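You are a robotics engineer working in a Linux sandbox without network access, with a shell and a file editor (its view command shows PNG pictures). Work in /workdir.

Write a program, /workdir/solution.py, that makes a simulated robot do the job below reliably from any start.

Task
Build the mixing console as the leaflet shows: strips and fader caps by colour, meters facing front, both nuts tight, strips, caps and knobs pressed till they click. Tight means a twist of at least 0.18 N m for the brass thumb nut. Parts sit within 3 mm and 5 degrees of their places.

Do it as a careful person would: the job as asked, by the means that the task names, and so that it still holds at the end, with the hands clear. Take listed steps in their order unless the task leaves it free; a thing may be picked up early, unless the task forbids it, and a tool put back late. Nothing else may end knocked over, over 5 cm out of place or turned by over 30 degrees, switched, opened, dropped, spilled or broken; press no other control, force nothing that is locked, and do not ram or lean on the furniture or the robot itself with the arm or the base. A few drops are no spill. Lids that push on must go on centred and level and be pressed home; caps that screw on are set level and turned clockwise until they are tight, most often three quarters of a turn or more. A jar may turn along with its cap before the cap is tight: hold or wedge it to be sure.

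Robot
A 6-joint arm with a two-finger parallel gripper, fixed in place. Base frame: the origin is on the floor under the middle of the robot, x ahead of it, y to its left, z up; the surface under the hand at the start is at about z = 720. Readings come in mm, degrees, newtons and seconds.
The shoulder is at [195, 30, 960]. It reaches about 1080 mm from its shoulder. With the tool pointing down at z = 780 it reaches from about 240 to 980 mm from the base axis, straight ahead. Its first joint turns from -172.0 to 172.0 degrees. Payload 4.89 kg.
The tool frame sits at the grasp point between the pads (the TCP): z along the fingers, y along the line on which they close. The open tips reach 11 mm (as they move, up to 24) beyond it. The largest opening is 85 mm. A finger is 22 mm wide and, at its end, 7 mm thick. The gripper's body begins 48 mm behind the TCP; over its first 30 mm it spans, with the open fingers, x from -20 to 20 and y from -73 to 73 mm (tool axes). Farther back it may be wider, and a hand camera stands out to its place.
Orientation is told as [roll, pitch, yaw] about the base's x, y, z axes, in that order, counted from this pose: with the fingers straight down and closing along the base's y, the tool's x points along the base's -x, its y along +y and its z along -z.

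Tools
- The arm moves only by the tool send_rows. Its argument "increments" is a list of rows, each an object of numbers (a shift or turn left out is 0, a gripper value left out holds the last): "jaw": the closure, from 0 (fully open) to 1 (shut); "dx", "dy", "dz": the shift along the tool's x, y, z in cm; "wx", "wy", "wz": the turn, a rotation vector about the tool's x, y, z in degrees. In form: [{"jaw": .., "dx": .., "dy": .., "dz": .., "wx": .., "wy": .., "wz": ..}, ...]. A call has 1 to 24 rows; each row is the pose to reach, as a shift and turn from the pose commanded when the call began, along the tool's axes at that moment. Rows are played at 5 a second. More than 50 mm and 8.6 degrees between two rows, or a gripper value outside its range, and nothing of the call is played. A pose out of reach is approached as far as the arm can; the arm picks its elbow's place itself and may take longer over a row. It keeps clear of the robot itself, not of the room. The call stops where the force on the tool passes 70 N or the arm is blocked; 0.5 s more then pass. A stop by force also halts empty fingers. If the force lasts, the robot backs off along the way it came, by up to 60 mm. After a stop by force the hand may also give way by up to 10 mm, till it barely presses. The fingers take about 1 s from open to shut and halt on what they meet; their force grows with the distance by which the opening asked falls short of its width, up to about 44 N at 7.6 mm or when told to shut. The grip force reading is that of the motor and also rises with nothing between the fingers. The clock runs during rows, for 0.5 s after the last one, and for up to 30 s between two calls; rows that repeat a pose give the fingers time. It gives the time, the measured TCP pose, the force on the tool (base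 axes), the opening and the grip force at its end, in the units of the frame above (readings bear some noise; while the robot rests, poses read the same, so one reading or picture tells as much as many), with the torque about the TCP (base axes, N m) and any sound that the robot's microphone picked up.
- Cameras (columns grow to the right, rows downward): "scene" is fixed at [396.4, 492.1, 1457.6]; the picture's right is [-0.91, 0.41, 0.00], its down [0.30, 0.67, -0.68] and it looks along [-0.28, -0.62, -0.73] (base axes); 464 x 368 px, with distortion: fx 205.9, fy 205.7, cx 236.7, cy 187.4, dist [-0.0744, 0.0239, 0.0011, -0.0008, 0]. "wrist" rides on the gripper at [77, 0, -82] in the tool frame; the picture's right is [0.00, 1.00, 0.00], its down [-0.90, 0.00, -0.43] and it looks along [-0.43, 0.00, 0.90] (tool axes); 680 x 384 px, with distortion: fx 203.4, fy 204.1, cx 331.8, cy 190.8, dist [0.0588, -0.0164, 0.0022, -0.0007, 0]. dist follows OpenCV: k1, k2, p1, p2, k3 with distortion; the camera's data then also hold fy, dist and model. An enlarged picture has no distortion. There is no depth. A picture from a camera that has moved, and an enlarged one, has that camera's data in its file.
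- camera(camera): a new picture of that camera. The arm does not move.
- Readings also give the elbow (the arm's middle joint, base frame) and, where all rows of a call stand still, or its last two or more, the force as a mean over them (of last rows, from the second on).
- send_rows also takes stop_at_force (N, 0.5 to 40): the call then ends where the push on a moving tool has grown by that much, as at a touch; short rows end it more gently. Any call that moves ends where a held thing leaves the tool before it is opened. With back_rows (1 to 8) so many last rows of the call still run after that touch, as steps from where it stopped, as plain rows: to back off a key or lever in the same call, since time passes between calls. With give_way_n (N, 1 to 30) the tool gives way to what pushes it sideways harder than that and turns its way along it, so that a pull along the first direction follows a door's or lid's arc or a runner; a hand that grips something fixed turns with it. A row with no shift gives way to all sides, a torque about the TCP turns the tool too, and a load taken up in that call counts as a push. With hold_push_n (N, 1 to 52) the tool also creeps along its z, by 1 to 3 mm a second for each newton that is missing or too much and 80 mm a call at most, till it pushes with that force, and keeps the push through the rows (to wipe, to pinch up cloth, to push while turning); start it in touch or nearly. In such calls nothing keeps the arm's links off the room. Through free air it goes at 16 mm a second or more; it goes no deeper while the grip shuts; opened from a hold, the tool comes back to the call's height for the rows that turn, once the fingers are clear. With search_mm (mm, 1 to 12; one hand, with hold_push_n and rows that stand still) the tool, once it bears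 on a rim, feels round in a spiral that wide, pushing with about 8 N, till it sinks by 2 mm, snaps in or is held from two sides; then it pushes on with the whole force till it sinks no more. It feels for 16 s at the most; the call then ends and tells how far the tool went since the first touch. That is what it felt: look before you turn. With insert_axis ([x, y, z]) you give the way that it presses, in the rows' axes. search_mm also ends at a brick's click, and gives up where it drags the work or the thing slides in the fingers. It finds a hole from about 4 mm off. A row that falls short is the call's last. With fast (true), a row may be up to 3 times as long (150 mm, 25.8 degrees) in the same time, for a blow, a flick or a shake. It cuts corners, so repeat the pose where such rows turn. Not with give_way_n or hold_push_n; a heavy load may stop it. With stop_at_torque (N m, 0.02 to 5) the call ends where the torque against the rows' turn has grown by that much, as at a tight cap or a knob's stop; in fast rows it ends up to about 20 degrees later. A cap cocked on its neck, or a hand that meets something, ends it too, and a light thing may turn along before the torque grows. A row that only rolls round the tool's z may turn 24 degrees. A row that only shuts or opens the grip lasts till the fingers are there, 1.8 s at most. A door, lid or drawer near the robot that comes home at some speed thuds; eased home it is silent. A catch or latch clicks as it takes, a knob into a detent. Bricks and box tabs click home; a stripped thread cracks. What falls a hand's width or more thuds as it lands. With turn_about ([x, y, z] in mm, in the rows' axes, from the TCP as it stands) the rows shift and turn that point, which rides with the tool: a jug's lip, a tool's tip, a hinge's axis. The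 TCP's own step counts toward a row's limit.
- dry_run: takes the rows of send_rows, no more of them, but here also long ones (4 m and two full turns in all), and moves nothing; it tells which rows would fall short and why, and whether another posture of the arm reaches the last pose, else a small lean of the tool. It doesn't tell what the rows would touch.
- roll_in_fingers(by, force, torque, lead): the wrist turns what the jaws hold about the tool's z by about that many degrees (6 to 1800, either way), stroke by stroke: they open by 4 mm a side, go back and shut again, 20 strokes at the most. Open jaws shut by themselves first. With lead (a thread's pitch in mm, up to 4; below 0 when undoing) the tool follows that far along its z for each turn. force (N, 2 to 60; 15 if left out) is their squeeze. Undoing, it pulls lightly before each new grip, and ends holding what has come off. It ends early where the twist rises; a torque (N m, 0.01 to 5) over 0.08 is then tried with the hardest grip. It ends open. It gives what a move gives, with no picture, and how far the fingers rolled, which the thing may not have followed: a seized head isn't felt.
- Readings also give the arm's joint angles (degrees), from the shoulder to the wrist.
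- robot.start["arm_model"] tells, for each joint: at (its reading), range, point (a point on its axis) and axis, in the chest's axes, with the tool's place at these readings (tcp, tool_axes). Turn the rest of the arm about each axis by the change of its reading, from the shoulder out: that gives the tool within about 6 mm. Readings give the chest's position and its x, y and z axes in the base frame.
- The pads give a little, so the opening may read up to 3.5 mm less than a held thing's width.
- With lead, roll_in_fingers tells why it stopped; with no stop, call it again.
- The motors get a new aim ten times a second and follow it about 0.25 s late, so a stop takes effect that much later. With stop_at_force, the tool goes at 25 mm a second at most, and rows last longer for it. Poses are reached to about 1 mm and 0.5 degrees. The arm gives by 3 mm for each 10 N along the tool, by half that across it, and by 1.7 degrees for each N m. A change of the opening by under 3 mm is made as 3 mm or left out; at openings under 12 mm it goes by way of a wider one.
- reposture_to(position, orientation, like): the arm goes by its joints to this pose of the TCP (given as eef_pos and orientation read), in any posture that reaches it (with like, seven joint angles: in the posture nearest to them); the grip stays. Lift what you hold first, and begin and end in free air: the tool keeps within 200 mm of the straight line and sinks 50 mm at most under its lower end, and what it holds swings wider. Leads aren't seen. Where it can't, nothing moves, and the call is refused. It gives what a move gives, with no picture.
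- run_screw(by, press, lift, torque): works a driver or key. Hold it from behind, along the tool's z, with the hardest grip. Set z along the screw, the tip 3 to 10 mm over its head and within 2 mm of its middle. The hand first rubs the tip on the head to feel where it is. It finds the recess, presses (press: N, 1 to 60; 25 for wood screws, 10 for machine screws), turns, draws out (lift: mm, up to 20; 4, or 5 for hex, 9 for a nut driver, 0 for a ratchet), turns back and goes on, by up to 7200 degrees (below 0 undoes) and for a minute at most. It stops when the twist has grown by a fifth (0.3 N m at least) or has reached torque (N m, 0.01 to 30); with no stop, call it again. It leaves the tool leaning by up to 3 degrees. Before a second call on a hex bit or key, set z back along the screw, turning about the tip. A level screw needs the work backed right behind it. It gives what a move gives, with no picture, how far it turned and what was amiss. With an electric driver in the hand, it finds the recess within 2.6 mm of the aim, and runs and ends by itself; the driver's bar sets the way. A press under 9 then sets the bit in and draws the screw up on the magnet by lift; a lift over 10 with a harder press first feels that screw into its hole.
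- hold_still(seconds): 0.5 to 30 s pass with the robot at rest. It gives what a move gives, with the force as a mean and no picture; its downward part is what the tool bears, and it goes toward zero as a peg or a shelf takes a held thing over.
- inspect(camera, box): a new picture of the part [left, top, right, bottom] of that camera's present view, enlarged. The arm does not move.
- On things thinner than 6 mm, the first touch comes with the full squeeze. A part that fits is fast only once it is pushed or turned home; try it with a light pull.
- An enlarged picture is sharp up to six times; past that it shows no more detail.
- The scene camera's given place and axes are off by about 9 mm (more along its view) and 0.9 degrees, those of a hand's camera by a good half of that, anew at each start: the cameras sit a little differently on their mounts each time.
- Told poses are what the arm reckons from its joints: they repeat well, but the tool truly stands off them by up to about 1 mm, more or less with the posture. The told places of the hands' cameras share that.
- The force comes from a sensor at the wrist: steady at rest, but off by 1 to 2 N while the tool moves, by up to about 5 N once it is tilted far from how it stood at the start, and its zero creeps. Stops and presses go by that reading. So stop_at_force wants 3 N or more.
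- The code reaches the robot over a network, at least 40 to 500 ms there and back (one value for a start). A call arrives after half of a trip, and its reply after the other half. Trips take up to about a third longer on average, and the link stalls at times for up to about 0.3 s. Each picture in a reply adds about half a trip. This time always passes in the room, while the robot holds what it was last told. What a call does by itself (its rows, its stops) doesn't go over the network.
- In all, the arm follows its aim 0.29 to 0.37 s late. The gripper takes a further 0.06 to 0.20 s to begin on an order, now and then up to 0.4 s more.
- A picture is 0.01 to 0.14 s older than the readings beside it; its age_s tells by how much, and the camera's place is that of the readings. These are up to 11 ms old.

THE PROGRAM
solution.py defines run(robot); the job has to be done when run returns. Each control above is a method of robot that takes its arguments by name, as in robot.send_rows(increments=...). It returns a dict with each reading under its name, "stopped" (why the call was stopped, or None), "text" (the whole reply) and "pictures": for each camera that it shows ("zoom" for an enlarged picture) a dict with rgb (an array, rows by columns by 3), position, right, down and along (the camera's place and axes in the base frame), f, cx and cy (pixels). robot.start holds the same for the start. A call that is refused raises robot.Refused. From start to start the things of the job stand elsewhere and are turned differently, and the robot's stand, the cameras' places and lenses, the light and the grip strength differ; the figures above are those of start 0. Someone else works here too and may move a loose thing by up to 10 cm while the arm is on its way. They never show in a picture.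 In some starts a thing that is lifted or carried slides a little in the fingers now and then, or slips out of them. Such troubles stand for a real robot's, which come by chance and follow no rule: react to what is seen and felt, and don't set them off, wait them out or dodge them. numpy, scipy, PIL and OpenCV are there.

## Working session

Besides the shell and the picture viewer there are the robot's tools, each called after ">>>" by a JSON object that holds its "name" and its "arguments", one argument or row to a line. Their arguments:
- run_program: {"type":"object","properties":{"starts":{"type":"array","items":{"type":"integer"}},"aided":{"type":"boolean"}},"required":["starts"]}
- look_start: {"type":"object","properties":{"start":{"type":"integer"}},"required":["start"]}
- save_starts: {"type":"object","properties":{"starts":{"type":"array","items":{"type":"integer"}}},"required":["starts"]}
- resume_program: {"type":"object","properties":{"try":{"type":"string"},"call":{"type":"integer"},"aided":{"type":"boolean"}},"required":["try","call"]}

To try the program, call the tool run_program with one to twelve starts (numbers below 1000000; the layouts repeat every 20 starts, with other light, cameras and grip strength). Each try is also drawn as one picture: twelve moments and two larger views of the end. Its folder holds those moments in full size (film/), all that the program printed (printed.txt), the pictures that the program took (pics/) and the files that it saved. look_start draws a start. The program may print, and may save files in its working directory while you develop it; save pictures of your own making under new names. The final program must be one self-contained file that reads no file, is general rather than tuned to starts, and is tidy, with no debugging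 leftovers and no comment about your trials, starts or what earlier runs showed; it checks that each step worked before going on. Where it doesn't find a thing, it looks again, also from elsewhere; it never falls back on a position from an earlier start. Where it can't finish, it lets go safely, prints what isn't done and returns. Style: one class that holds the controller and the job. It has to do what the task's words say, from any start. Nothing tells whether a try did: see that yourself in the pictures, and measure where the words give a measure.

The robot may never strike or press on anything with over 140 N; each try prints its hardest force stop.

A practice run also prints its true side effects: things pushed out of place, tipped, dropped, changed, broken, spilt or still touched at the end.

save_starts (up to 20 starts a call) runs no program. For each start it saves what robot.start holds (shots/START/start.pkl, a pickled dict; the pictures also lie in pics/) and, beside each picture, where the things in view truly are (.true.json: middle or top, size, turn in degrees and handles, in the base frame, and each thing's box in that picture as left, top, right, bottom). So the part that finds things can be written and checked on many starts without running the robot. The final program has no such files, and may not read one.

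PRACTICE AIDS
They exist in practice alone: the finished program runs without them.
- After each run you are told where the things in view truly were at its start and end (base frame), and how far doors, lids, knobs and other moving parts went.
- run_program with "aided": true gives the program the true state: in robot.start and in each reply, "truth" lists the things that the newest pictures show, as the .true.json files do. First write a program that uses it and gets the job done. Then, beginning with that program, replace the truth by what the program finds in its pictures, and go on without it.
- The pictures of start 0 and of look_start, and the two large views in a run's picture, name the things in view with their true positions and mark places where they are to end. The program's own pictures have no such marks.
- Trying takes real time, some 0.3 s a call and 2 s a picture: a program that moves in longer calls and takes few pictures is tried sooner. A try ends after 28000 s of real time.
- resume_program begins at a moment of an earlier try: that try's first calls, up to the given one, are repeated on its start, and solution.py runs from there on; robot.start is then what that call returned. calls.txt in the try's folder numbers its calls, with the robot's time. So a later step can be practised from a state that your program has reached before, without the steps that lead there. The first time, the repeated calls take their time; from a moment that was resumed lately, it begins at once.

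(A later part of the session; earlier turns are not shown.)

```bash
cd /workdir; sed -n 1,520p dev/p2_job.py
```

```text
# ---------------------------------------------------------------- the kit

def grips(width, tips, yaws, offsets=(0,), cost=0.0, middle=0.0):
    """Ways to hold a part across a width, with the fingertips at a height over its foot."""
    return [Record(width=width, cost=cost + 0.6 * abs(along),
                   pose=shift(middle) @ turn(z=yaw) @ shift(along, 0, tips + tip_depth(width)) @ DOWN)
            for yaw in yaws for along in offsets]


def pinch(width, middle, rotation, long, tall, cost=0.0):
    """Two faces of a part that the pads can bear on, a width apart along the rotation's y axis."""
    contacts = lattice(*(np.linspace(-size / 2, size / 2, 1 + int(size / 1.5)) for size in (long, 0, tall)))
    return Record(width=width, pose=shift(*middle) @ rotation, contacts=contacts, cost=cost)


def kit():
    """The kinds of parts.

    period is the turn after which one looks the same, twin a pose that looks much like it, spins the turns in which it
    may be seated (with a cost), entry the height at which it meets its place and push the force that seats it. grips
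    are for seating it. For one that has fallen, turns are the ways it may lie, pinches the places to take it by, and
    steady is the lean from which it comes down upright.
    """
    around, halfway = range(0, 360, 30), range(0, 180, 15)
    across_x, across_y, across_z = turn(z=90), turn(), turn(x=90)
    any_axis = np.array([Rotation.align_vectors([way], [Z])[0].as_matrix() for way in directions(15)])
    strip = Record(shape=strip_model(False), period=360, twin=shift(-40) @ turn(z=180), spins={0: 0}, entry=20, push=26,
                   grips=grips(32, 25.2, (0, 180), (0, 12, -12, 24, -24, 36, -36)), steady=30,
                   turns=turns_of('ZYX', np.r_[:360:7.5], np.r_[-24:25:12], np.r_[:360:22.5]),
                   pinches=[pinch(2.5, (BLADE[0], 0, 37), across_x, 5, 9, 8)]
                   + [pinch(width, (x, 0, z), rotation, 24, tall, abs(x) / 6) for x in (0, 20, -20, 40, -40)
                      for width, z, rotation, tall in ((32, 25.8, across_y, 9), (27.2, 10, across_y, 18),
                                                       (31, 15.5, across_z, 26))])
    bridge = Record(shape=bridge_model(), period=360, twin=turn(z=180), spins={0: 0}, entry=21, push=8,
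                    grips=grips(30, 24, (90, -90), (0, 10, -10, 20, -20), middle=1), steady=40,
                    turns=turns_of('ZXY', np.r_[:360:6], np.r_[-20:21:10], np.r_[:360:30]),
                    pinches=[pinch(5.2, (0, y, 2.6), across_z, 30, 4, 40) for y in (81, -81)]
                    + [pinch(width, (x, y, z), rotation, 24, tall, abs(y) / 4) for y in (0, 20, -20, 40, -40)
                       for width, x, z, rotation, tall in ((30, 1, 24, across_x, 32), (38, 0, 2.6, across_x, 4),
                                                           (41.3, 1, 20.6, across_z, 24))])
    nut = Record(shape=nut_model(), period=0, twin=None, spins=dict.fromkeys(around, 0), entry=16, push=6,
                 grips=grips(28, 5.5, around), steady=71, turns=any_axis,
                 pinches=[pinch(14, (0, 0, 7), across_z, 10, 10)]
                 + [pinch(28, (0, 0, 9.5), turn(z=yaw), 0, 8) for yaw in halfway])
    cap = Record(shape=cap_model(), period=180, twin=None, spins={0: 0, 180: 0}, entry=9, push=18,
                 grips=grips(14, 3.5, (0, 180), (0, 5, -5)) + grips(22, 3.5, (90, -90), (0, 5, -5), 12), steady=32,
                 turns=turns_of('ZYX', np.r_[:360:15], np.r_[:91:22.5], np.r_[:180:22.5]),
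                 pinches=[pinch(22, (0, 0, 6.5), across_x, 12, 11), pinch(14, (0, 0, 6.5), across_y, 20, 11),
                          pinch(13, (0, 0, 6.5), across_z, 20, 12)])
    knob = Record(shape=knob_model(), period=0, twin=None, spins={a: 40 * (a > 0) for a in around}, entry=11, push=20,
                  grips=grips(16, 3.5, around), steady=30, turns=any_axis,
                  pinches=[pinch(15, (0, 0, 7.4), across_z, 10, 10)]
                  + [pinch(16, (0, 0, 6.5), turn(z=yaw), 0, 12) for yaw in halfway])
    return {'strip': strip, 'bridge': bridge, 'nut': nut, 'cap': cap, 'knob': knob}


def righting_grips(part):
    """Ways to hold a part as it lies, each with the best lie in which to let it go over a floor at the origin.

    A part that cannot be brought near enough to upright is laid on its side, to be taken again from there. Grips like
    those that were tried before on the same spot cost more.
    """
    stances = turns_of('YZ', np.linspace(0, SLANT, 8), np.r_[:360:15]) @ DOWN[:3, :3]
    ups, slants = stances[:, 2].T, angle_of(-stances[:, 2, 2])
    corners, middle = corners_of(part.shape), middle_of(part.shape)[0]
    for pinched, angle, flip in product(part.kind.pinches, range(0, 360, 5), (0, 180)):
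        side = pinched.pose @ turn(y=angle) @ turn(z=flip)
        hand = part.pose @ side
        slant = lean(hand @ DOWN)
        if slant > SLANT + 12:
            continue
        back, opened = inv(side), hand_model(round(pinched.width + 6))
        contacts = put(back @ pinched.pose, pinched.contacts)
        leans = angle_of(back[:3, 2] @ ups)
        repeats = sum(apart(hand, other)[0] < 10 and np.abs((hand * other).sum(0)[1:3]).min() > 0.94
                      for other in part.tried)
        costs = np.where(leans < part.kind.steady, 0.3 * leans, 60 + 0.3 * np.abs(leans - 85) + 100 * (leans > 128))
        costs += pinched.cost + 0.15 * (slant + slants) + 15 * repeats
        part_low, hand_low = (put(back, corners) @ ups).min(0), (opened.skin @ ups).min(0) - 2
        for x, tip in lattice(np.r_[-12:13:2], np.r_[-4:17:1.5]):
            covered = ((np.abs(contacts[:, 0] - x) < 9.5) & (contacts[:, 2] < tip - 1.5)).sum()
            if covered < 3:
                continue
            tcp = np.array([x, 0, tip - tip_depth(pinched.width)])
            floor = np.minimum(part_low, hand_low + tcp @ ups)
            height = put(back, middle) @ ups - floor
            totals = costs + 1.5 * height + 0.6 * (part_low - floor) ** 2 + 30 / np.sqrt(covered)
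            best = totals.argmin()
            lie = shift(z=height[best])
            lie[:3, :3] = stances[best] @ back[:3, :3]
            yield Record(width=pinched.width, side=side, pose=side @ shift(*tcp), lie=lie @ shift(*-middle),
                         cost=totals[best])


def fits_round(shape, grip):
    """Whether the hand, shut nearly to a grip's width, is clear of the part itself."""
    hand = hand_model(round(grip.width + 3))
    return max(sunk(put(grip.pose, hand.skin), shape.solids), sunk(put(inv(grip.pose), shape.skin), hand.solids)) < -1.3


def steps_of(labels):
    """The leaflet's steps for the bays' colours; each is a list of parts, whose order is free."""
    kinds = kit()

    def part(name, kind, seat, colour=None, host=None, shape=None):
        return Record(name=name, sort=kind, kind=kinds[kind], shape=shape or kinds[kind].shape, colour=colour,
                      host=host, seat=shift(*seat), pose=None, last=None, seated=None, done=False, setbacks=0,
                      fallen=False, tried=[])

    strips = [part(f'{colour} strip', 'strip', bay, colour, shape=strip_model(colour != 'white'))
              for colour, bay in zip(labels, BAYS)]
    return [strips, [part('meter bridge', 'bridge', BRIDGE_SEAT)],
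            [part(f'{side} nut', 'nut', stud) for side, stud in zip(('left', 'right'), STUDS)],
            [part(f'{strip.colour} fader cap', 'cap', BLADE, strip.colour, strip) for strip in strips],
            [part(f'knob of the {strip.name}', 'knob', SHAFT, None, strip) for strip in strips
             if strip.colour != 'white']]


# ---------------------------------------------------------------- the job

class ConsoleBuilder:
    """Drives the arm, keeps track of where the things are and builds the console.

    A setback is raised as a RuntimeError; the part is then looked for anew and tried again.
    """
    TRIES = 12
    SEEN = 0.6                              # the agreement of edges from which a thing counts as seen
    UPRIGHT = 4.0                           # the lean up to which a part counts as standing
    WRIST = 168.0                           # how far the last joint is turned at the most
    REACH = 790.0                           # from the shoulder to the end of the forearm, nearly stretched
    LINKS = (242.0, 100.0, 127.0)           # from the TCP to the wrist's middle, and its two links to the forearm

    def __init__(self, robot):
        self.robot = robot
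        self.troubles = (RuntimeError, ValueError, robot.Refused)
        self.heard = ''
        self.note(robot.start)
        self.aim = self.tool                # the pose that the arm was last told
        arm, chest = robot.start['arm_model'], shift(*robot.start['chest position'])
        chest[:3, :3] = np.transpose(robot.start['chest axes'])
        self.shoulder = put(chest, arm['point'][0])
        self.side_step = (np.array(arm['tcp']) - arm['point'][0]) @ arm['axis'][1]
        self.mount_error = np.eye(4)
        self.lens = view_of(robot.start['pictures']['wrist'], self.mount_error)
        self.mount = inv(self.tool) @ self.lens.told
        self.white = np.full(3, 220.0)
        self.frame_shape = frame_model()
        self.frame = None
        self.floor = TABLE + BOARD
        self.site = shift(560, 0, self.floor)               # where the frame stood at first
        self.bench, self.keep_out = prism(rectangle(0, 0, 600, 1400), -BOARD, 0, 200), model()
        self.steps, self.parts = [], []
        self.vacated = []                   # the points at which a part has gone missing
        self.held = None                    # the part in the fingers, its grip and its pose in the tool's axes

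    # ------------------------------------------------------------ the arm

    def note(self, reply):
        self.tool = shift(*reply['eef_pos'])
        self.tool[:3, :3] = Rotation.from_euler('xyz', reply['orientation'], degrees=True).as_matrix() @ DOWN[:3, :3]
        self.gap = reply['finger_gap']
        self.heard += ''.join(line for line in reply['text'].splitlines() if line.startswith('heard'))
        return reply

    def send(self, rows, trail=(), **options):
        """Plays rows. A load that is missed on the way through the trail's poses fell some three rows earlier."""
        reply = self.note(self.robot.send_rows(increments=rows, **options))
        if self.held and ('left the tool' in reply['text'] or self.gap < self.held.grip.width - 5):
            self.aim = self.tool
            trail = trail or [self.tool]
            nearest = int(np.argmin([apart(pose, self.tool)[0] for pose in trail]))
            self.lose(self.held.part, trail[max(nearest - 3, 0)] @ self.held.pose, fallen=True)
            self.held = None
            raise RuntimeError('it slipped out of the fingers')
        return reply

    def arm_at(self, hand):
        """For a pose of the hand: the wrist's joints, how far the arm is stretched and the last joint is turned."""
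        middle = put(hand, (0, 0, -self.LINKS[0]))
        x, y, _ = middle - self.shoulder
        swing = np.degrees(np.arctan2(y, x) - np.arcsin(min(self.side_step / np.hypot(x, y), 1.0)))
        side = put(turn(z=swing), Y)
        link = unit(np.cross(hand[:3, 2], side))
        joints = middle - np.cumsum([0 * Z, self.LINKS[1] * link, self.LINKS[2] * side], 0)
        return Record(joints=joints, swing=swing, stretch=np.linalg.norm(joints[2] - self.shoulder),
                      wrist=np.degrees(np.arctan2(-link @ hand[:3, 1], -link @ hand[:3, 0])))

    def reaches(self, hand):
        """Whether the arm gets to a pose. A leaning hand needs more room from the robot's body."""
        arm = self.arm_at(hand)
        return abs(arm.wrist) < self.WRIST and 200 + 2.3 * lean(hand @ DOWN) < arm.stretch < self.REACH + 20

    def works_at(self, hand):
        """Whether the arm gets to a pose, and up and back from it."""
        ways_out = ((0, 0), (0, 60), (60, 60), (70, 0))
        return all(self.reaches(shift(z=up) @ hand @ shift(z=-back)) for up, back in ways_out)

    def bulk(self, hand, gap):
        """Points on the hand and on the wrist."""
        balls = self.arm_at(hand).joints[:, None] + 72 * unit(lattice(*[(-1, 0, 1)] * 3))
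        return np.vstack([put(hand, hand_model(round(gap)).skin), *balls])

    def way(self, start, goal, pace):
        """Poses along a straight line, turning the way that the last joint allows."""
        yaws = [arm.swing + arm.wrist for arm in map(self.arm_at, (start, goal))]
        tilts = [six_of(turn(z=-yaw) @ pose @ DOWN)[3:] for yaw, pose in zip(yaws, (start, goal))]
        one, other = (np.r_[pose[:3, 3], yaw, tilt] for pose, yaw, tilt in zip((start, goal), yaws, tilts))
        change = other - one
        count = int(max(np.linalg.norm(change[:3]) / pace, (abs(change[3]) + np.linalg.norm(change[4:])) / 8)) + 1
        return [shift(*at[:3]) @ turn(z=at[3]) @ turn(*at[4:]) @ DOWN for at in np.linspace(one, other, count + 1)[1:]]

    def follow(self, poses, gap=None, touch=None):
        """Goes through poses, one to a row. Returns False if a touch of that force ended it."""
        options = {'stop_at_force': touch} if touch else {}
        jaw = {} if gap is None else {'jaw': float(np.clip(1 - gap / 85, 0, 1))}
        for first in range(0, len(poses), 20):
            leg = poses[first:first + 20]
            sixes = [six_of(inv(self.aim) @ pose) / [10, 10, 10, 1, 1, 1] for pose in (*leg, leg[-1])]
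            reply = self.send([dict(zip(('dx', 'dy', 'dz', 'wx', 'wy', 'wz'), map(float, six)), **jaw)
                               for six in sixes], poses, **options)
            if reply['stopped'] or 'out of reach' in reply['text']:
                self.aim = self.tool
                if touch and reply['stopped']:
                    return False
                raise RuntimeError(f"the arm fell short ({reply['stopped'] or 'out of reach'})")
            self.aim = leg[-1]
        if not touch:
            lag = six_of(inv(self.aim) @ self.tool)
            self.aim = self.aim @ step(lag * (0.35 if np.abs(lag).max() < 0.8 else 1.0))
        return True

    def move(self, goal, pace, touch=None):
        """Goes straight to a pose, by pace mm a row."""
        return self.follow(self.way(self.aim, goal, pace), touch=touch)

    def rise(self, height):
        """Draws the hand straight back, out of any touch."""
        count = int(height / 15) + 1
        self.send([{'dz': -height / 10 * min(k / count, 1)} for k in range(1, count + 2)])
        self.aim = self.tool

    def jaws(self, gap):
        self.send([{'jaw': float(np.clip(1 - gap / 85, 0, 1))}])

    def press(self, force, rows=5, **options):
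        self.send([{'dz': 0.0}] * rows, hold_push_n=force, **options)
        self.aim = self.tool

    def safe_heights(self, poses, gap, margin):
        """The lowest heights of the TCP at which the hand and its load keep clear of everything in these poses."""
< truncated lines 253-259 >
...ef travel(self, goal, gap=None, via=()):
        """Goes to a pose over whatever is in the way. A load is carried low, so that it cannot fall far."""
        pace, margin = (20, 8) if self.held else (34, 16)
        poses = [self.aim]
        for stop in (*via, goal):
            poses += self.way(poses[-1], at_height(stop, self.aim[2, 3]), pace)
        needs = maximum_filter1d(self.safe_heights(poses, max(self.gap, gap or 0), margin), 3)
        if not self.held:
            needs = np.maximum(needs, self.floor + 110)
        needs[[0, -1]] = np.maximum(needs[[0, -1]], (self.aim[2, 3], goal[2, 3]))
        needs = np.minimum(np.maximum.accumulate(needs), np.maximum.accumulate(needs[::-1])[::-1])
        rows = np.arange(len(needs))
        heights = (needs - pace * np.abs(rows[:, None] - rows)).max(1)
        if heights[0] > self.aim[2, 3] + 1:
            self.move(at_height(self.aim, heights[0]), pace)
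        self.follow([at_height(pose, height) for pose, height in zip(poses[1:], heights[1:])], gap)
        if heights[-1] > goal[2, 3] + 0.1 and not (self.move(goal, 5, touch=8) if self.held else self.move(goal, 25)):
            raise RuntimeError('something stood in the way')

    # ------------------------------------------------------------ the things

    def standing(self, but=None):
        carried = self.held and self.held.part
        return [part for part in self.parts if part.pose is not None and part is not but and part is not carried]

    def things(self, but=None):
        """The solids of all that is known to stand about."""
        solids = solids_at(self.site, self.bench)
        if self.frame is not None:
            solids += solids_at(self.frame, self.frame_shape)
        return solids + [solid for part in self.standing(but) for solid in solids_at(part.pose, part.shape)]

    def obstacles(self, but=None):
        return self.things(but) + solids_at(self.site, self.keep_out)

    def hand_solids(self, but=None):
        solids = solids_at(self.tool, hand_model(round(self.gap)))
        if self.held and self.held.part is not but:
            solids += solids_at(self.tool @ self.held.pose, self.held.part.shape)
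        return solids

    def screens(self, part):
        return self.hand_solids(part) + self.things(part)

    def set_frame(self, pose):
        self.frame = pose
        for part in self.parts:
            if part.seated is not None:
                part.pose = pose @ part.seated

    def seat_of(self, part):
        return (part.host.pose if part.host else self.frame) @ part.seat

    def lose(self, part, near=None, fallen=False):
        """Forgets a part's pose. One that may have fallen is not taken to stand upright when it is looked for."""
        part.last = part.pose if near is None else near
        part.pose, part.seated, part.done, part.fallen = None, None, False, fallen
        self.vacated = [point for point in self.vacated if np.linalg.norm(point - part.last[:3, 3]) > 60]
        self.vacated.append(part.last[:3, 3])

    # ------------------------------------------------------------ seeing

    def snap(self, points, margin=10.0):
        """An enlarged picture of the hand camera that holds these points as far as it can."""
        pixels, grain = project(self.lens, np.asarray(points), self.tool @ self.mount @ self.mount_error)
        size, spare = self.lens.size, margin / np.median(grain)
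        low, high = np.clip(pixels.min(0) - spare, 0, size), np.clip(pixels.max(0) + spare, 0, size)
        extent = size * np.clip(((high - low) / size).max(), 1 / 6, 1)
        corner = np.clip((low + high - extent) / 2, 0, size - extent)
        reply = self.robot.inspect(camera='wrist', box=[int(round(v)) for v in (*corner, *(corner + extent))])
        return view_of(reply['pictures']['zoom'], self.mount_error)

    def bring_camera(self, point, distance, yaw, tilt):
        """Brings the hand camera over a point."""
        hand = turn(z=yaw) @ turn(y=tilt) @ DOWN
        eye = np.asarray(point) - distance * put(hand, (-0.2, 0, 0.98))
        hand[:3, 3] = eye - put(hand, self.mount[:3, 3])
        while self.arm_at(hand).stretch > self.REACH:
            hand[:3, 3] += 5 * unit(self.shoulder - hand[:3, 3]) * [1, 1, 0]
        hand[2, 3] = max(hand[2, 3], self.safe_heights([hand], 85, 16)[0])
        if not self.reaches(hand):
            raise RuntimeError('the camera cannot be brought there')
        self.travel(hand, None if self.held else 85)

    def look_around(self, point, half):
        """Views from above and from four sides of what lies within half of a point, as far as the arm gets there."""
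        views, swing = [], self.arm_at(shift(*point) @ DOWN).swing
        for yaw in np.array([135, 45, 0, -45, -135]) * np.copysign(1, self.arm_at(self.aim).wrist):
            try:
                self.bring_camera(point, 130 + half, swing + yaw, -20 if yaw else 10)
            except RuntimeError:
                continue
            views.append(self.snap(point + np.c_[circle(0, 0, 2 * half), np.zeros(24)], 0))
            views[-1].screens = self.hand_solids()
        return views

    def snap_patch(self, pose, long, wide):
        return self.snap(put(pose, np.c_[rectangle(0, 0, long, wide), np.zeros(4)]), 0)

    def console_shape(self):
        return joined(self.frame_shape, *(placed(part.seated, part.shape) for part in self.parts
                                          if part.seated is not None))

    def search_frame(self, view, centre, half):
        """The frame's pose in a view, wherever it stands near the centre, or None."""
        shape, screens = self.console_shape(), self.hand_solids()
        found = [fit([view], shape, guess, (8, 8, 15, 0, 0, 4), screens, reaches=(8, 5, 3, 2, 1))
                 for guess in likely_poses(view, shape, self.floor, centre, half, 360, 4)]
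        pose, quality = max(found, key=lambda pair: pair[1], default=(None, 0))
        return pose if quality > self.SEEN and share_shown(view, shape, pose) > 0.9 else None

    def find_frame(self):
        places = [(560, -150), (560, 200), (560, -500), (780, -150), (350, -350), (350, 350)]
        for x, y in places if self.frame is None else [self.frame[:2, 3], *places]:
            self.bring_camera((x, y, self.floor), 420, 0, 9)
            pose = self.search_frame(self.snap_patch(shift(x, y, self.floor), 440, 760), (x, y), 380)
            if pose is not None:
                return self.set_frame(pose)
        raise RuntimeError('the console frame is not to be seen')

    def calibrate_camera(self):
        """Measures how the hand camera sits on its mount, from views of the frame, and reads the bays' labels."""
        views, poses, error = [], [], 0.0
        for x, y, yaw, tilt in ((0, 0, 0, 12), (0, 180, 0, 9), (0, 0, -50, 5), (0, 0, -110, -8), (0, 0, 0, -20),
                                (0, 0, 110, 10), (0, 0, 60, -8), (0, -180, 0, 9)):
            self.bring_camera(put(self.frame, (x, y, 25)), 250, heading(self.frame) + yaw, tilt)
            view = self.snap(corners_of(self.frame_shape, self.frame), 8)
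            guess = self.search_frame(view, self.frame[:2, 3], 40)
            pose, quality = fit([view], self.frame_shape, self.frame if guess is None else guess, (20, 20, 20, 3, 3, 5),
                                self.hand_solids(), reaches=(10, 7, 4, 2.5, 1.5, 0.8))
            if quality > self.SEEN:
                views.append(view)
                poses.append(pose)
                self.mount_error, self.frame, error = calibrate(views, self.frame_shape, poses)
        if len(views) < 7 or error > 0.6:
            self.mount_error = np.eye(4)
            raise RuntimeError('the views of the console frame do not agree')
        self.floor, self.site = self.frame[2, 3], self.frame
        self.bench, self.keep_out = bench_model(), keep_out_model()
        labels = [paint_of(views[0], spots((LABEL_X - 4, LABEL_X + 4), (y - 13, y - 12, y + 12, y + 13), DECK),
                           poses[0]) for _, y, _ in BAYS]
        self.white = max((np.median(samples, 0) for samples in labels if len(samples)), key=np.min)
        colours = [colour_of(samples, self.white) for samples in labels]
        if set(colours) != set(COLOURS):
            raise RuntimeError('the labels cannot be read')
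        return colours

    def settle(self, view, part, guess):
        """The pose of a loose part near a guess, how well it agrees, and the share of it that shows."""
        screens, kind = self.screens(part), part.kind
        best = None
        for start in [guess] if kind.twin is None else [guess, guess @ kind.twin]:
            pose, quality = fit([view], part.shape, start, (4, 4, 0, 0, 0, 6 * (kind.period > 0)), screens)
            share = share_shown(view, part.shape, pose, screens)
            found = Record(pose=pose, quality=quality, share=share, evidence=share * (quality - 0.55),
                           colour=colour_of(paint_of(view, part.shape, pose, screens), self.white))
            if best is None or (quality > 0.55 and found.evidence > best.evidence):
                best = found
        if part.sort == 'knob':
            best.pose = shift(*best.pose[:3, 3]) @ turn(z=pointer_of(view, best.pose))
        return best

    def check_loose(self, view, target=None):
        """Updates the loose parts that a view shows, and forgets those that are no longer there."""
        loose = [part for part in self.standing() if part.seated is None and lean(part.pose) < self.UPRIGHT]
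        for part in loose:
            if part is not target and share_shown(view, part.shape, part.pose, self.screens(part)) < 0.7:
                continue
            found = self.settle(view, part, part.pose)
            if found.quality < 0.5:
                self.lose(part)
                continue
            part.pose = found.pose
            if part is target and part.colour not in (None, found.colour):
                owners = [other for other in loose if other.sort == part.sort and other.colour == found.colour]
                self.lose(part)
                for owner in owners:
                    part.pose, owner.pose = owner.pose, found.pose
                return

    def overlaps(self, part, pose):
        """Whether a part at this pose would be in the same space as a thing that is known."""
        return sunk(put(pose, core_of(part.shape)), self.obstacles(part)) > 2

    def seek_lost(self, view, centre, half, floor):
        """Looks in a view for the parts whose places are not known, and at each find again, enlarged."""
        for sort in dict.fromkeys(part.sort for part in self.parts):
            lost = [part for part in self.parts if part.sort == sort and part.pose is None and not part.fallen]
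            if not lost:
                continue
            kind = lost[0].kind
            count = 4 + 2 * sum(part.sort == sort for part in self.parts)
            founds = [self.settle(view, lost[0], guess)
                      for guess in likely_poses(view, kind.shape, floor, centre, half, kind.period, count)]
            for found in sorted(founds, key=lambda found: -found.evidence):
                if not lost or found.quality < 0.45 or found.share < 0.5 or self.overlaps(lost[0], found.pose):
                    continue
                found = self.settle(self.snap(corners_of(kind.shape, found.pose), 12), lost[0], found.pose)
                owners = [part for part in lost if part.colour in (None, found.colour)]
                if owners and found.quality > 0.68:
                    owners[0].pose = found.pose
                    lost = [part for part in lost if part.pose is None]

    def survey(self, point, yaw=0.0, tilt=9.0):
        """Looks at the surroundings of a point, with the hand staying over the board."""
        x, y, _ = put(inv(self.frame), (*point[:2], self.floor))
        over = put(self.frame, (np.clip(x, -150, 100), np.clip(y, -330, 330), 15))
        self.bring_camera(over, 290, heading(self.frame) + yaw, tilt)
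        view = self.snap_patch(self.frame @ shift(x, y, 15), 270, 400)
        self.check_loose(view)
        self.seek_lost(view, point, 240, self.floor)

    def look_for(self, part, point, half):
        """The ways in which a part may lie within half of a point, the likeliest first."""
        views = self.look_around(point, half + middle_of(part.shape)[1])
        if len(views) < 2:
            return []
        if np.linalg.norm(point - self.frame[:3, 3]) < 170:
            self.see_frame(views, shift(*self.frame[:3, 3]))
        return lying(views, part, point, half, self.things(part), self.white)

    def search(self, part):
        """Looks for a part however it lies, outward from where it was last, and at each find again from near."""
        middle = middle_of(part.shape)[0]
        last = put(self.frame if part.last is None else part.last, middle)
        points = put(self.site, lattice(np.r_[-290:111:100], np.r_[-400:401:100], [0]))
        points = np.array([last, *sorted(points, key=lambda point: np.linalg.norm((point - last)[:2]))])
        points[:, 2] = np.minimum(heights_at(terrain(self.obstacles(), 10), points), self.floor + DECK) + 12
        for point in points:
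            for guess in self.look_for(part, point, 70):
                finds = self.look_for(part, put(guess.pose, middle), 15) if guess.worth > 0.05 else []
                if finds and finds[0].worth > 0.22 and finds[0].quality > 0.5:
                    part.pose, part.fallen = self.levelled(finds[0].pose), False
                    return
        part.setbacks += self.TRIES // 2
        raise RuntimeError('it is not to be seen')

    def levelled(self, pose):
        """The pose, set exactly upright if it stands on the board or the table."""
        floor = min((self.floor, self.floor - BOARD), key=lambda floor: abs(pose[2, 3] - floor))
        if lean(pose) < self.UPRIGHT and abs(pose[2, 3] - floor) < 1.5:
            return shift(*pose[:2, 3], floor) @ turn(z=heading(pose))
        return pose

    def find(self, part):
        """Looks where things have gone missing, then farther and from other sides till this part's place is known."""
        while self.vacated:
            self.survey(self.vacated.pop())
        places = [put(self.frame, (x, y, 0)) for x in (30, -120) for y in (290, -290, 0)]
        places.sort(key=lambda point: 0 if part.last is None else np.linalg.norm(point - part.last[:3, 3]))
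        for point, (yaw, tilt) in product(places[:3], ((25, -8), (-25, 16))):
            if part.pose is None and not part.fallen:
                self.survey(point, yaw, tilt)
        if part.pose is None:
            self.search(part)

    def see_held(self, views):
        """Measures how the held part lies in the fingers."""
        held = self.held
        shape, screens = held.part.shape, self.screens(held.part)
        pivot = self.tool @ shift(z=tip_depth(held.grip.width) - 4)
        expected = self.tool @ held.pose
```

```bash
cd /workdir; sed -n 250,262p dev/p2_job.py; echo ......; sed -n 515,895p dev/p2_job.py
```

```text
    def safe_heights(self, poses, gap, margin):
        """The lowest heights of the TCP at which the hand and its load keep clear of everything in these poses."""
        ground, heights = terrain(self.obstacles(), margin + 4), []
        for pose in poses:
            load = [put(pose @ self.held.pose, self.held.part.shape.skin)] if self.held else []
            heights.append(pose[2, 3] + margin - headroom(ground, np.vstack([self.bulk(pose, gap), *load])))
        return np.array(heights)

    def travel(self, goal, gap=None, via=()):
        """Goes to a pose over whatever is in the way. A load is carried low, so that it cannot fall far."""
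        pace, margin = (20, 8) if self.held else (34, 16)
        poses = [self.aim]
......
    def see_held(self, views):
        """Measures how the held part lies in the fingers."""
        held = self.held
        shape, screens = held.part.shape, self.screens(held.part)
        pivot = self.tool @ shift(z=tip_depth(held.grip.width) - 4)
        expected = self.tool @ held.pose
        pose, quality = fit(views, shape, expected, (0.8, 0.4, 0.3, 0.2, 0.4, 0.3), screens, pivot=pivot)
        if quality < 0.75 or apart(pose, expected)[0] > 1.2:
            for x, z, pitch in product((0, -4, 4), (0, 4), (0, -7, 7)):
                start = pivot @ shift(x, 0, z) @ turn(y=pitch) @ inv(pivot) @ expected
                other, better = fit(views, shape, start, (4, 0.4, 4, 0.3, 8, 0.3), screens, pivot=pivot)
                if better > quality + 0.05:
                    pose, quality = other, better
        if quality < 0.5:
            raise RuntimeError('it is not seen in the fingers')
        if held.part.sort == 'knob':
            pose = pose @ turn(z=pointer_of(views[0], pose) - heading(pose))
        held.pose = inv(self.tool) @ pose

    def see_frame(self, views, pivot):
        """Measures the frame's pose, by itself and by the parts on it."""
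        loose = [solid for part in self.standing() if part.seated is None for solid in solids_at(part.pose, part.shape)]
        shape, screens = self.console_shape(), self.hand_solids() + loose
        frame, quality = fit(views, shape, self.frame, (3, 3, 0.4, 0, 0, 1), screens, pivot=pivot)
        for x, y in ((0, 0), (4, 0), (-4, 0), (0, 4), (0, -4)):
            if quality < 0.7:
                other, better = fit(views, shape, shift(x, y) @ self.frame, (6, 6, 0.4, 0, 0, 2), screens,
                                    reaches=(5, 3, 1.5, 1.0, 0.7), pivot=pivot)
                if better > quality:
                    frame, quality = other, better
        if quality > 0.55:
            self.set_frame(frame)
        return quality > 0.55

    def see_place(self, views, part):
        """Measures where the place of a part is."""
        pivot = shift(*self.seat_of(part)[:3, 3])
        if not self.see_frame(views, pivot):
            return False
        if part.host:
            pose, quality = fit(views, part.host.shape, part.host.pose, (1, 1, 0.3, 0, 0, 0.5),
                                self.screens(part.host), reaches=(1.2, 0.7), pivot=pivot)
            if quality > self.SEEN:
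                part.host.pose = pose
        return True

    # ------------------------------------------------------------ handling

    def plan(self, part):
        """The best way to take a part and to seat it, or None if its neighbours leave the fingers no room."""
        seat = self.seat_of(part)
        grounds = [terrain(self.obstacles(part), margin) for margin in (0.5, 1.2, 2.0, 3.0)]
        plans = []
        for grip in part.kind.grips:
            hand = part.pose @ grip.pose
            if not self.works_at(hand):
                continue
            for spare, cost in ((10, 0), (4, 10)):
                room = room_for(self.bulk(hand, grip.width + spare), grounds)
                if room:
                    break
            else:
                continue
            cost += grip.cost - 5 * room + 0.03 * abs(wrap(heading(hand @ DOWN)))
            for spin, extra in part.kind.spins.items():
                final = seat @ turn(z=spin) @ grip.pose
                room = room_for(self.bulk(final, grip.width + 4), grounds[:3])
                if room and self.reaches(final):
                    extra += 0.1 * abs(wrap(heading(final @ DOWN) - heading(self.frame))) - 10 * room
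                    plans.append(Record(grip=grip, opening=grip.width + spare, spin=spin, cost=cost + extra))
        return min(plans, key=lambda plan: plan.cost, default=None)

    def sweep(self, hand, gap, backs):
        """Points on the hand as it is drawn back from a pose by these distances."""
        return np.vstack([self.bulk(hand @ shift(z=-back), gap) for back in backs])

    def free_place(self, part, grip, lie):
        """The pose of the hand at the nearest place on the board or table with room for a part that lies so."""
        ground = terrain(self.obstacles(part), 6)
        places = put(self.site, lattice(np.r_[-240:-159:20, -30:111:20], np.r_[-370:371:20], [0]))
        places[:, 2] = heights_at(ground, places)
        fringe = lattice((-16, 0, 16), (-16, 0, 16), [0])
        start = part.pose @ grip.pose
        wrist = self.arm_at(start).wrist
        for place in sorted(places[places[:, 2] < self.floor + 1], key=lambda at: np.linalg.norm(at - start[:3, 3])):
            poses = [shift(*place) @ turn(z=heading(self.site) - heading(lie) + yaw) @ lie for yaw in range(0, 360, 30)]
            for pose in sorted(poses, key=lambda pose: abs(self.arm_at(pose @ grip.pose).wrist - wrist)):
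                hand, covered = pose @ grip.pose, np.vstack(put(pose, part.shape.skin) + fringe[:, None])
                if (np.ptp(heights_at(ground, covered)) < 1 and self.works_at(hand)
                        and headroom(ground, self.sweep(hand, grip.width + 6, (0, 30, 60))) > 0
                        and all(map(self.reaches, self.way(shift(z=40) @ start, shift(z=40) @ hand, 40)))):
                    return hand
        return None

    def plan_righting(self, part):
        """The best way to take a part however it lies and to put it down elsewhere."""
        grounds = [terrain(self.obstacles(part), margin) for margin in (0.4, 1.2, 2.5)]
        best = Record(cost=np.inf)
        for grip in sorted(righting_grips(part), key=lambda grip: grip.cost):
            hand = part.pose @ grip.pose
            if grip.cost >= best.cost:
                break
            if not room_for(self.bulk(hand, grip.width), grounds[:1]) or not self.works_at(hand):
                continue
            for spare, cost in ((10, 0), (6, 3), (3, 8)):
                room = room_for(np.vstack([self.bulk(hand, grip.width),
                                           self.sweep(hand, grip.width + spare, range(0, 41, 8))]), grounds)
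                cost += grip.cost + 6 * (2.5 - room)
                if room and cost < best.cost and fits_round(part.shape, grip):
                    best = Record(grip=grip, opening=grip.width + spare, spin=0, cost=cost)
        place = self.free_place(part, best.grip, best.grip.lie) if best.cost < np.inf else None
        if place is None:
            raise RuntimeError('the fingers cannot get at it')
        return best, place

    def stand_up(self, part):
        """Takes a part that lies badly or has no room round it, and puts it down in the open."""
        plan, place = self.plan_righting(part)
        hand, ground = part.pose @ plan.grip.pose, terrain(self.obstacles(), 3)
        part.tried.append(part.pose @ plan.grip.side)
        hovers = [hand @ shift(z=-back) for back in range(25, 81, 5)]
        self.travel(next((hover for hover in hovers if headroom(ground, self.bulk(hover, plan.opening)) > 4),
                         hovers[-1]), plan.opening)
        view, screens = self.snap(corners_of(part.shape, part.pose), 15), self.screens(part)
        pose, quality = fit([view], all_round(part.shape), part.pose, (0.7, 0.7, 0.7, 1, 1, 1), screens,
                            pivot=part.pose @ plan.grip.side)
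        if quality > 0.5:
            part.pose = pose
        elif quality < 0.25 and share_shown(view, part.shape, part.pose, screens) > 0.5:
            raise RuntimeError('it is no longer there')
        self.move(part.pose @ plan.grip.pose @ shift(z=-20), pace=6, touch=6)
        self.grasp(part, plan)
        self.set_down(place)

    def set_down(self, place):
        part = self.held.part
        self.travel(shift(z=8) @ place)
        self.move(shift(z=-1) @ place, pace=1.5, touch=4)
        last = self.tool @ self.held.pose
        self.let_go(6)
        self.lose(part, last, fallen=True)
        self.rise(60)

    def approach(self, part):
        """Hovers over a part that stands with room round it, and sees that it is where the plan has it."""
        for _ in range(8):
            self.find(part)
            plan = self.plan(part) if lean(part.pose) < self.UPRIGHT else None
            if plan is None:
                self.stand_up(part)
                continue
            expected = part.pose
            hand = expected @ plan.grip.pose
            self.travel(at_height(hand, self.safe_heights([hand], plan.opening, 9)[0]), plan.opening)
            self.check_loose(self.snap(corners_of(part.shape, expected), 30), part)
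            if part.pose is not None and np.all(np.array(apart(part.pose, expected)) < (3, 8)):
                return plan
        raise RuntimeError('it does not stay in its place')

    def grasp(self, part, plan):
        if not self.move(part.pose @ plan.grip.pose, pace=3, touch=5):
            raise RuntimeError('the fingers met something')
        self.jaws(0)
        if abs(self.gap - plan.grip.width) > 2.5:
            self.jaws(plan.opening)
            raise RuntimeError('the fingers did not close on it')
        seen, pose = inv(self.tool) @ part.pose, inv(plan.grip.pose)
        pose[[0, 2], 3] = seen[[0, 2], 3]
        self.held = Record(part=part, grip=plan.grip, pose=pose, spin=plan.spin)

    def goal(self, height=0.0):
        """The pose of the hand at which the held part is at this height over its seat."""
        held = self.held
        return self.seat_of(held.part) @ shift(z=height) @ turn(z=held.spin) @ inv(held.pose)

    def height(self):
        """How far the held part is over its seat."""
        return (inv(self.seat_of(self.held.part)) @ self.tool @ self.held.pose)[2, 3]

    def line_up(self):
        """Holds the part over its place and measures the two against each other.

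        The bridge comes in from the side, along its seat, and not over the frame's back edge.
        """
        part, left = self.held.part, self.frame[:3, 1]
        for _ in range(3):
            hover = self.goal(part.kind.entry + 14)
            beside = shift(*left * (left @ (self.aim - hover)[:3, 3])) @ hover
            self.travel(hover, via=[beside] * (part.sort == 'bridge'))
            before = self.goal()
            corners = corners_of(part.shape, self.tool @ self.held.pose)
            views = [self.snap(np.vstack([corners, self.seat_of(part)[:3, 3]]), 35)]
            if part.sort == 'bridge':
                hole = min(put(self.frame, STUDS), key=lambda stud: np.linalg.norm(stud - views[0].pose[:3, 3]))
                views.append(self.snap([hole, hole + (part.kind.entry + 14) * Z], 35))
            self.see_held(views)
            if not self.see_place(views, part):
                self.find_frame()
            elif np.all(np.array(apart(before, self.goal())) < (3, 2.5)):
                return
        raise RuntimeError('it cannot be lined up with its place')

    def enter(self, feel):
        """Lowers the held part into or onto its place. If it stands on a rim, it may feel round for the way in."""
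        entry = self.held.part.kind.entry
        self.move(self.goal(entry + 3), pace=6)
        self.move(self.goal(-1), pace=1.5, touch=4)
        if feel and self.height() > 0.6 * entry:
            self.press(10, search_mm=3)
        return self.height() < 0.6 * entry

    def push_home(self):
        """Presses the held part till it clicks; the bridge only has to lie on its seat."""
        part = self.held.part
        if part.sort == 'bridge':
            self.press(part.kind.push)
            home = self.height() < 1.5
        else:
            for force in (part.kind.push, part.kind.push + 10):
                self.press(force, 6)
                if 'snap' in self.heard:
                    break
            home = 'snap' in self.heard
        self.press(2)
        if not home and part.sort != 'bridge':
            home = not self.move(self.aim @ shift(z=-4), pace=0.5, touch=4)
        if home:
            self.let_go(4)
        return home

    def screw_on(self):
        """Turns the held nut down its thread till it is tight. The fingers are set low on it anew every two turns."""
        part = self.held.part
        self.press(part.kind.push)
        if self.height() > THREAD + 1.5:
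            return False
        width, part.pose, self.held = self.held.grip.width, self.seat_of(part), None
        for by in (360, *[720] * 8):
            reply = self.note(self.robot.roll_in_fingers(by=by, force=15, torque=0.25, lead=1.0))
            self.aim = self.tool
            if 'rose to the torque' in reply['text']:
                return True
            if self.gap < width:
                raise RuntimeError('the fingers lost it')
            over = shift(*put(part.pose, (0, 0, 8.8 + tip_depth(width))))
            self.move(over @ turn(z=heading(self.aim @ DOWN)) @ DOWN, pace=2, touch=6)
        raise RuntimeError('it does not get tight')

    def let_go(self, spare):
        width, self.held = self.held.grip.width, None
        self.jaws(width + spare)

    def sits(self, part, view):
        """Whether a view shows a part in its place; if so, its pose on the frame is noted."""
        seat, period = self.seat_of(part), part.kind.period
        place = seat @ turn(z=heading(part.pose) - heading(seat)) if period < 360 else seat
        pose, quality = fit([view], part.shape, place, (1, 1, 0, 0, 0, 1.5 * (period > 0)), self.screens(part))
        if quality < 0.5 or np.any(np.array(apart(pose, place)) > (2.2, 3.5)):
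            return False
        part.pose, part.seated = pose, inv(self.frame) @ pose
        return True

    def review(self, parts):
        """Looks at the console from above, and from other sides if need be. Parts not seen in place count as lost."""
        unseen = list(parts)
        for yaw, tilt in ((0, 10), (60, -5), (-60, 0)):
            self.bring_camera(put(self.frame, (0, 0, 45)), 220, heading(self.frame) + yaw, tilt)
            view = self.snap_patch(self.frame @ shift(z=45), 200, 280)
            if not self.see_frame([view], shift(*self.frame[:3, 3])):
                self.find_frame()
                continue
            unseen = [part for part in unseen if not self.sits(part, view)]
            if not unseen:
                return
        for part in unseen:
            self.lose(part, fallen=True)

    def on_seat(self):
        """Whether the held part is in its place already, though perhaps not home."""
        kind = self.held.part.kind
        off = inv(self.seat_of(self.held.part)) @ self.tool @ self.held.pose
        return (np.linalg.norm(off[:2, 3]) < 2.5 and off[2, 3] < 0.5 * kind.entry
                and (self.held.part.sort == 'nut' or abs(wrap(heading(off) - self.held.spin)) < 4))

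    def assemble(self, part):
        self.grasp(part, self.approach(part))
        for attempt in range(4):
            self.heard = ''
            entered = attempt == 0 and self.on_seat()
            if not entered:
                self.line_up()
                entered = self.enter(attempt > 0)
            seated = inv(self.frame) @ self.seat_of(part) @ turn(z=self.held.spin)
            if entered and (self.screw_on() if part.sort == 'nut' else self.push_home()):
                break
            self.rise(part.kind.entry + 10 - self.height())
        else:
            raise RuntimeError('it does not go into its place')
        part.seated, part.pose = seated, self.frame @ seated
        self.rise(30)
        if part.sort == 'bridge' or not self.sits(part, self.snap(corners_of(part.shape, part.pose), 25)):
            self.review([part])
        if part.seated is None:
            raise RuntimeError('it is not seen in its place')
        part.done = True

    def recover(self, part):
        """Gets the hand clear and empty after a setback. A load goes to a free place, else back or straight down."""
        for attempt in range(3):
            try:
                if not self.held and self.gap < 3:
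                    self.jaws(part.kind.grips[0].width + 4)
                self.rise(35)
                if self.held:
                    grip = Record(pose=inv(self.held.pose), width=self.held.grip.width)
                    places = (self.free_place(part, grip, getattr(self.held.grip, 'lie', turn())),
                              part.pose @ grip.pose, at_height(self.aim, self.safe_heights([self.aim], self.gap, 0)[0]))
                    self.set_down(next(place for place in places[attempt:] if place is not None))
                break
            except self.troubles as setback:
                print(f'{part.name}: {setback}')
        if part.pose is not None and not self.held:
            self.lose(part, fallen=True)

    def get_bearings(self):
        """Finds the frame, reads its labels and looks over the parts on either side of it."""
        for attempt in range(3):
            try:
                self.find_frame()
                self.steps = steps_of(self.calibrate_camera())
                break
            except RuntimeError as setback:
                print(f'console frame: {setback}')
        else:
            raise RuntimeError('the console frame cannot be measured')
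        self.parts = [part for parts in self.steps for part in parts]
        for side in (-290, 290):
            self.survey(put(self.frame, (30, side, 0)))

    def work(self):
        """Goes through the steps in their order. Within one, a fallen part comes first, then the one nearest to the
        frame, which is carried over the fewest others; one that keeps giving trouble waits for the rest."""
        while True:
            waiting = next((waiting for parts in self.steps
                            if (waiting := [part for part in parts if not part.done])), None)
            if waiting is None:
                return
            part = min(waiting, key=lambda part: (part.setbacks // 4, not part.fallen,
                                                  0 if part.pose is None else apart(part.pose, self.frame)[0]))
            if part.setbacks >= self.TRIES or self.held:
                raise RuntimeError(f'the {part.name} was tried too often')
            try:
                self.assemble(part)
                print(f'{part.name}: in place')
                if len(waiting) == 1:
                    self.review([part for part in self.parts if part.done])
            except self.troubles as setback:
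                print(f'{part.name}: {setback}')
                part.setbacks += 1
                self.recover(part)

    def withdraw(self):
        """Leaves the hand empty and clear. A load is lowered till it touches before it is let go."""
        if self.held:
            self.move(at_height(self.aim, TABLE), pace=3, touch=4)
            self.let_go(6)
        self.rise(60)

    def build(self):
        for stages in ((self.get_bearings, self.work), (self.withdraw,)):
            try:
                for stage in stages:
                    stage()
            except self.troubles as trouble:
                print(f'stopped: {trouble}')
        undone = [part.name for part in self.parts if not part.done] if self.parts else ['everything']
        print(f'not done: {", ".join(undone)}' if undone else 'the console is built')


def run(robot):
    ConsoleBuilder(robot).build()
```

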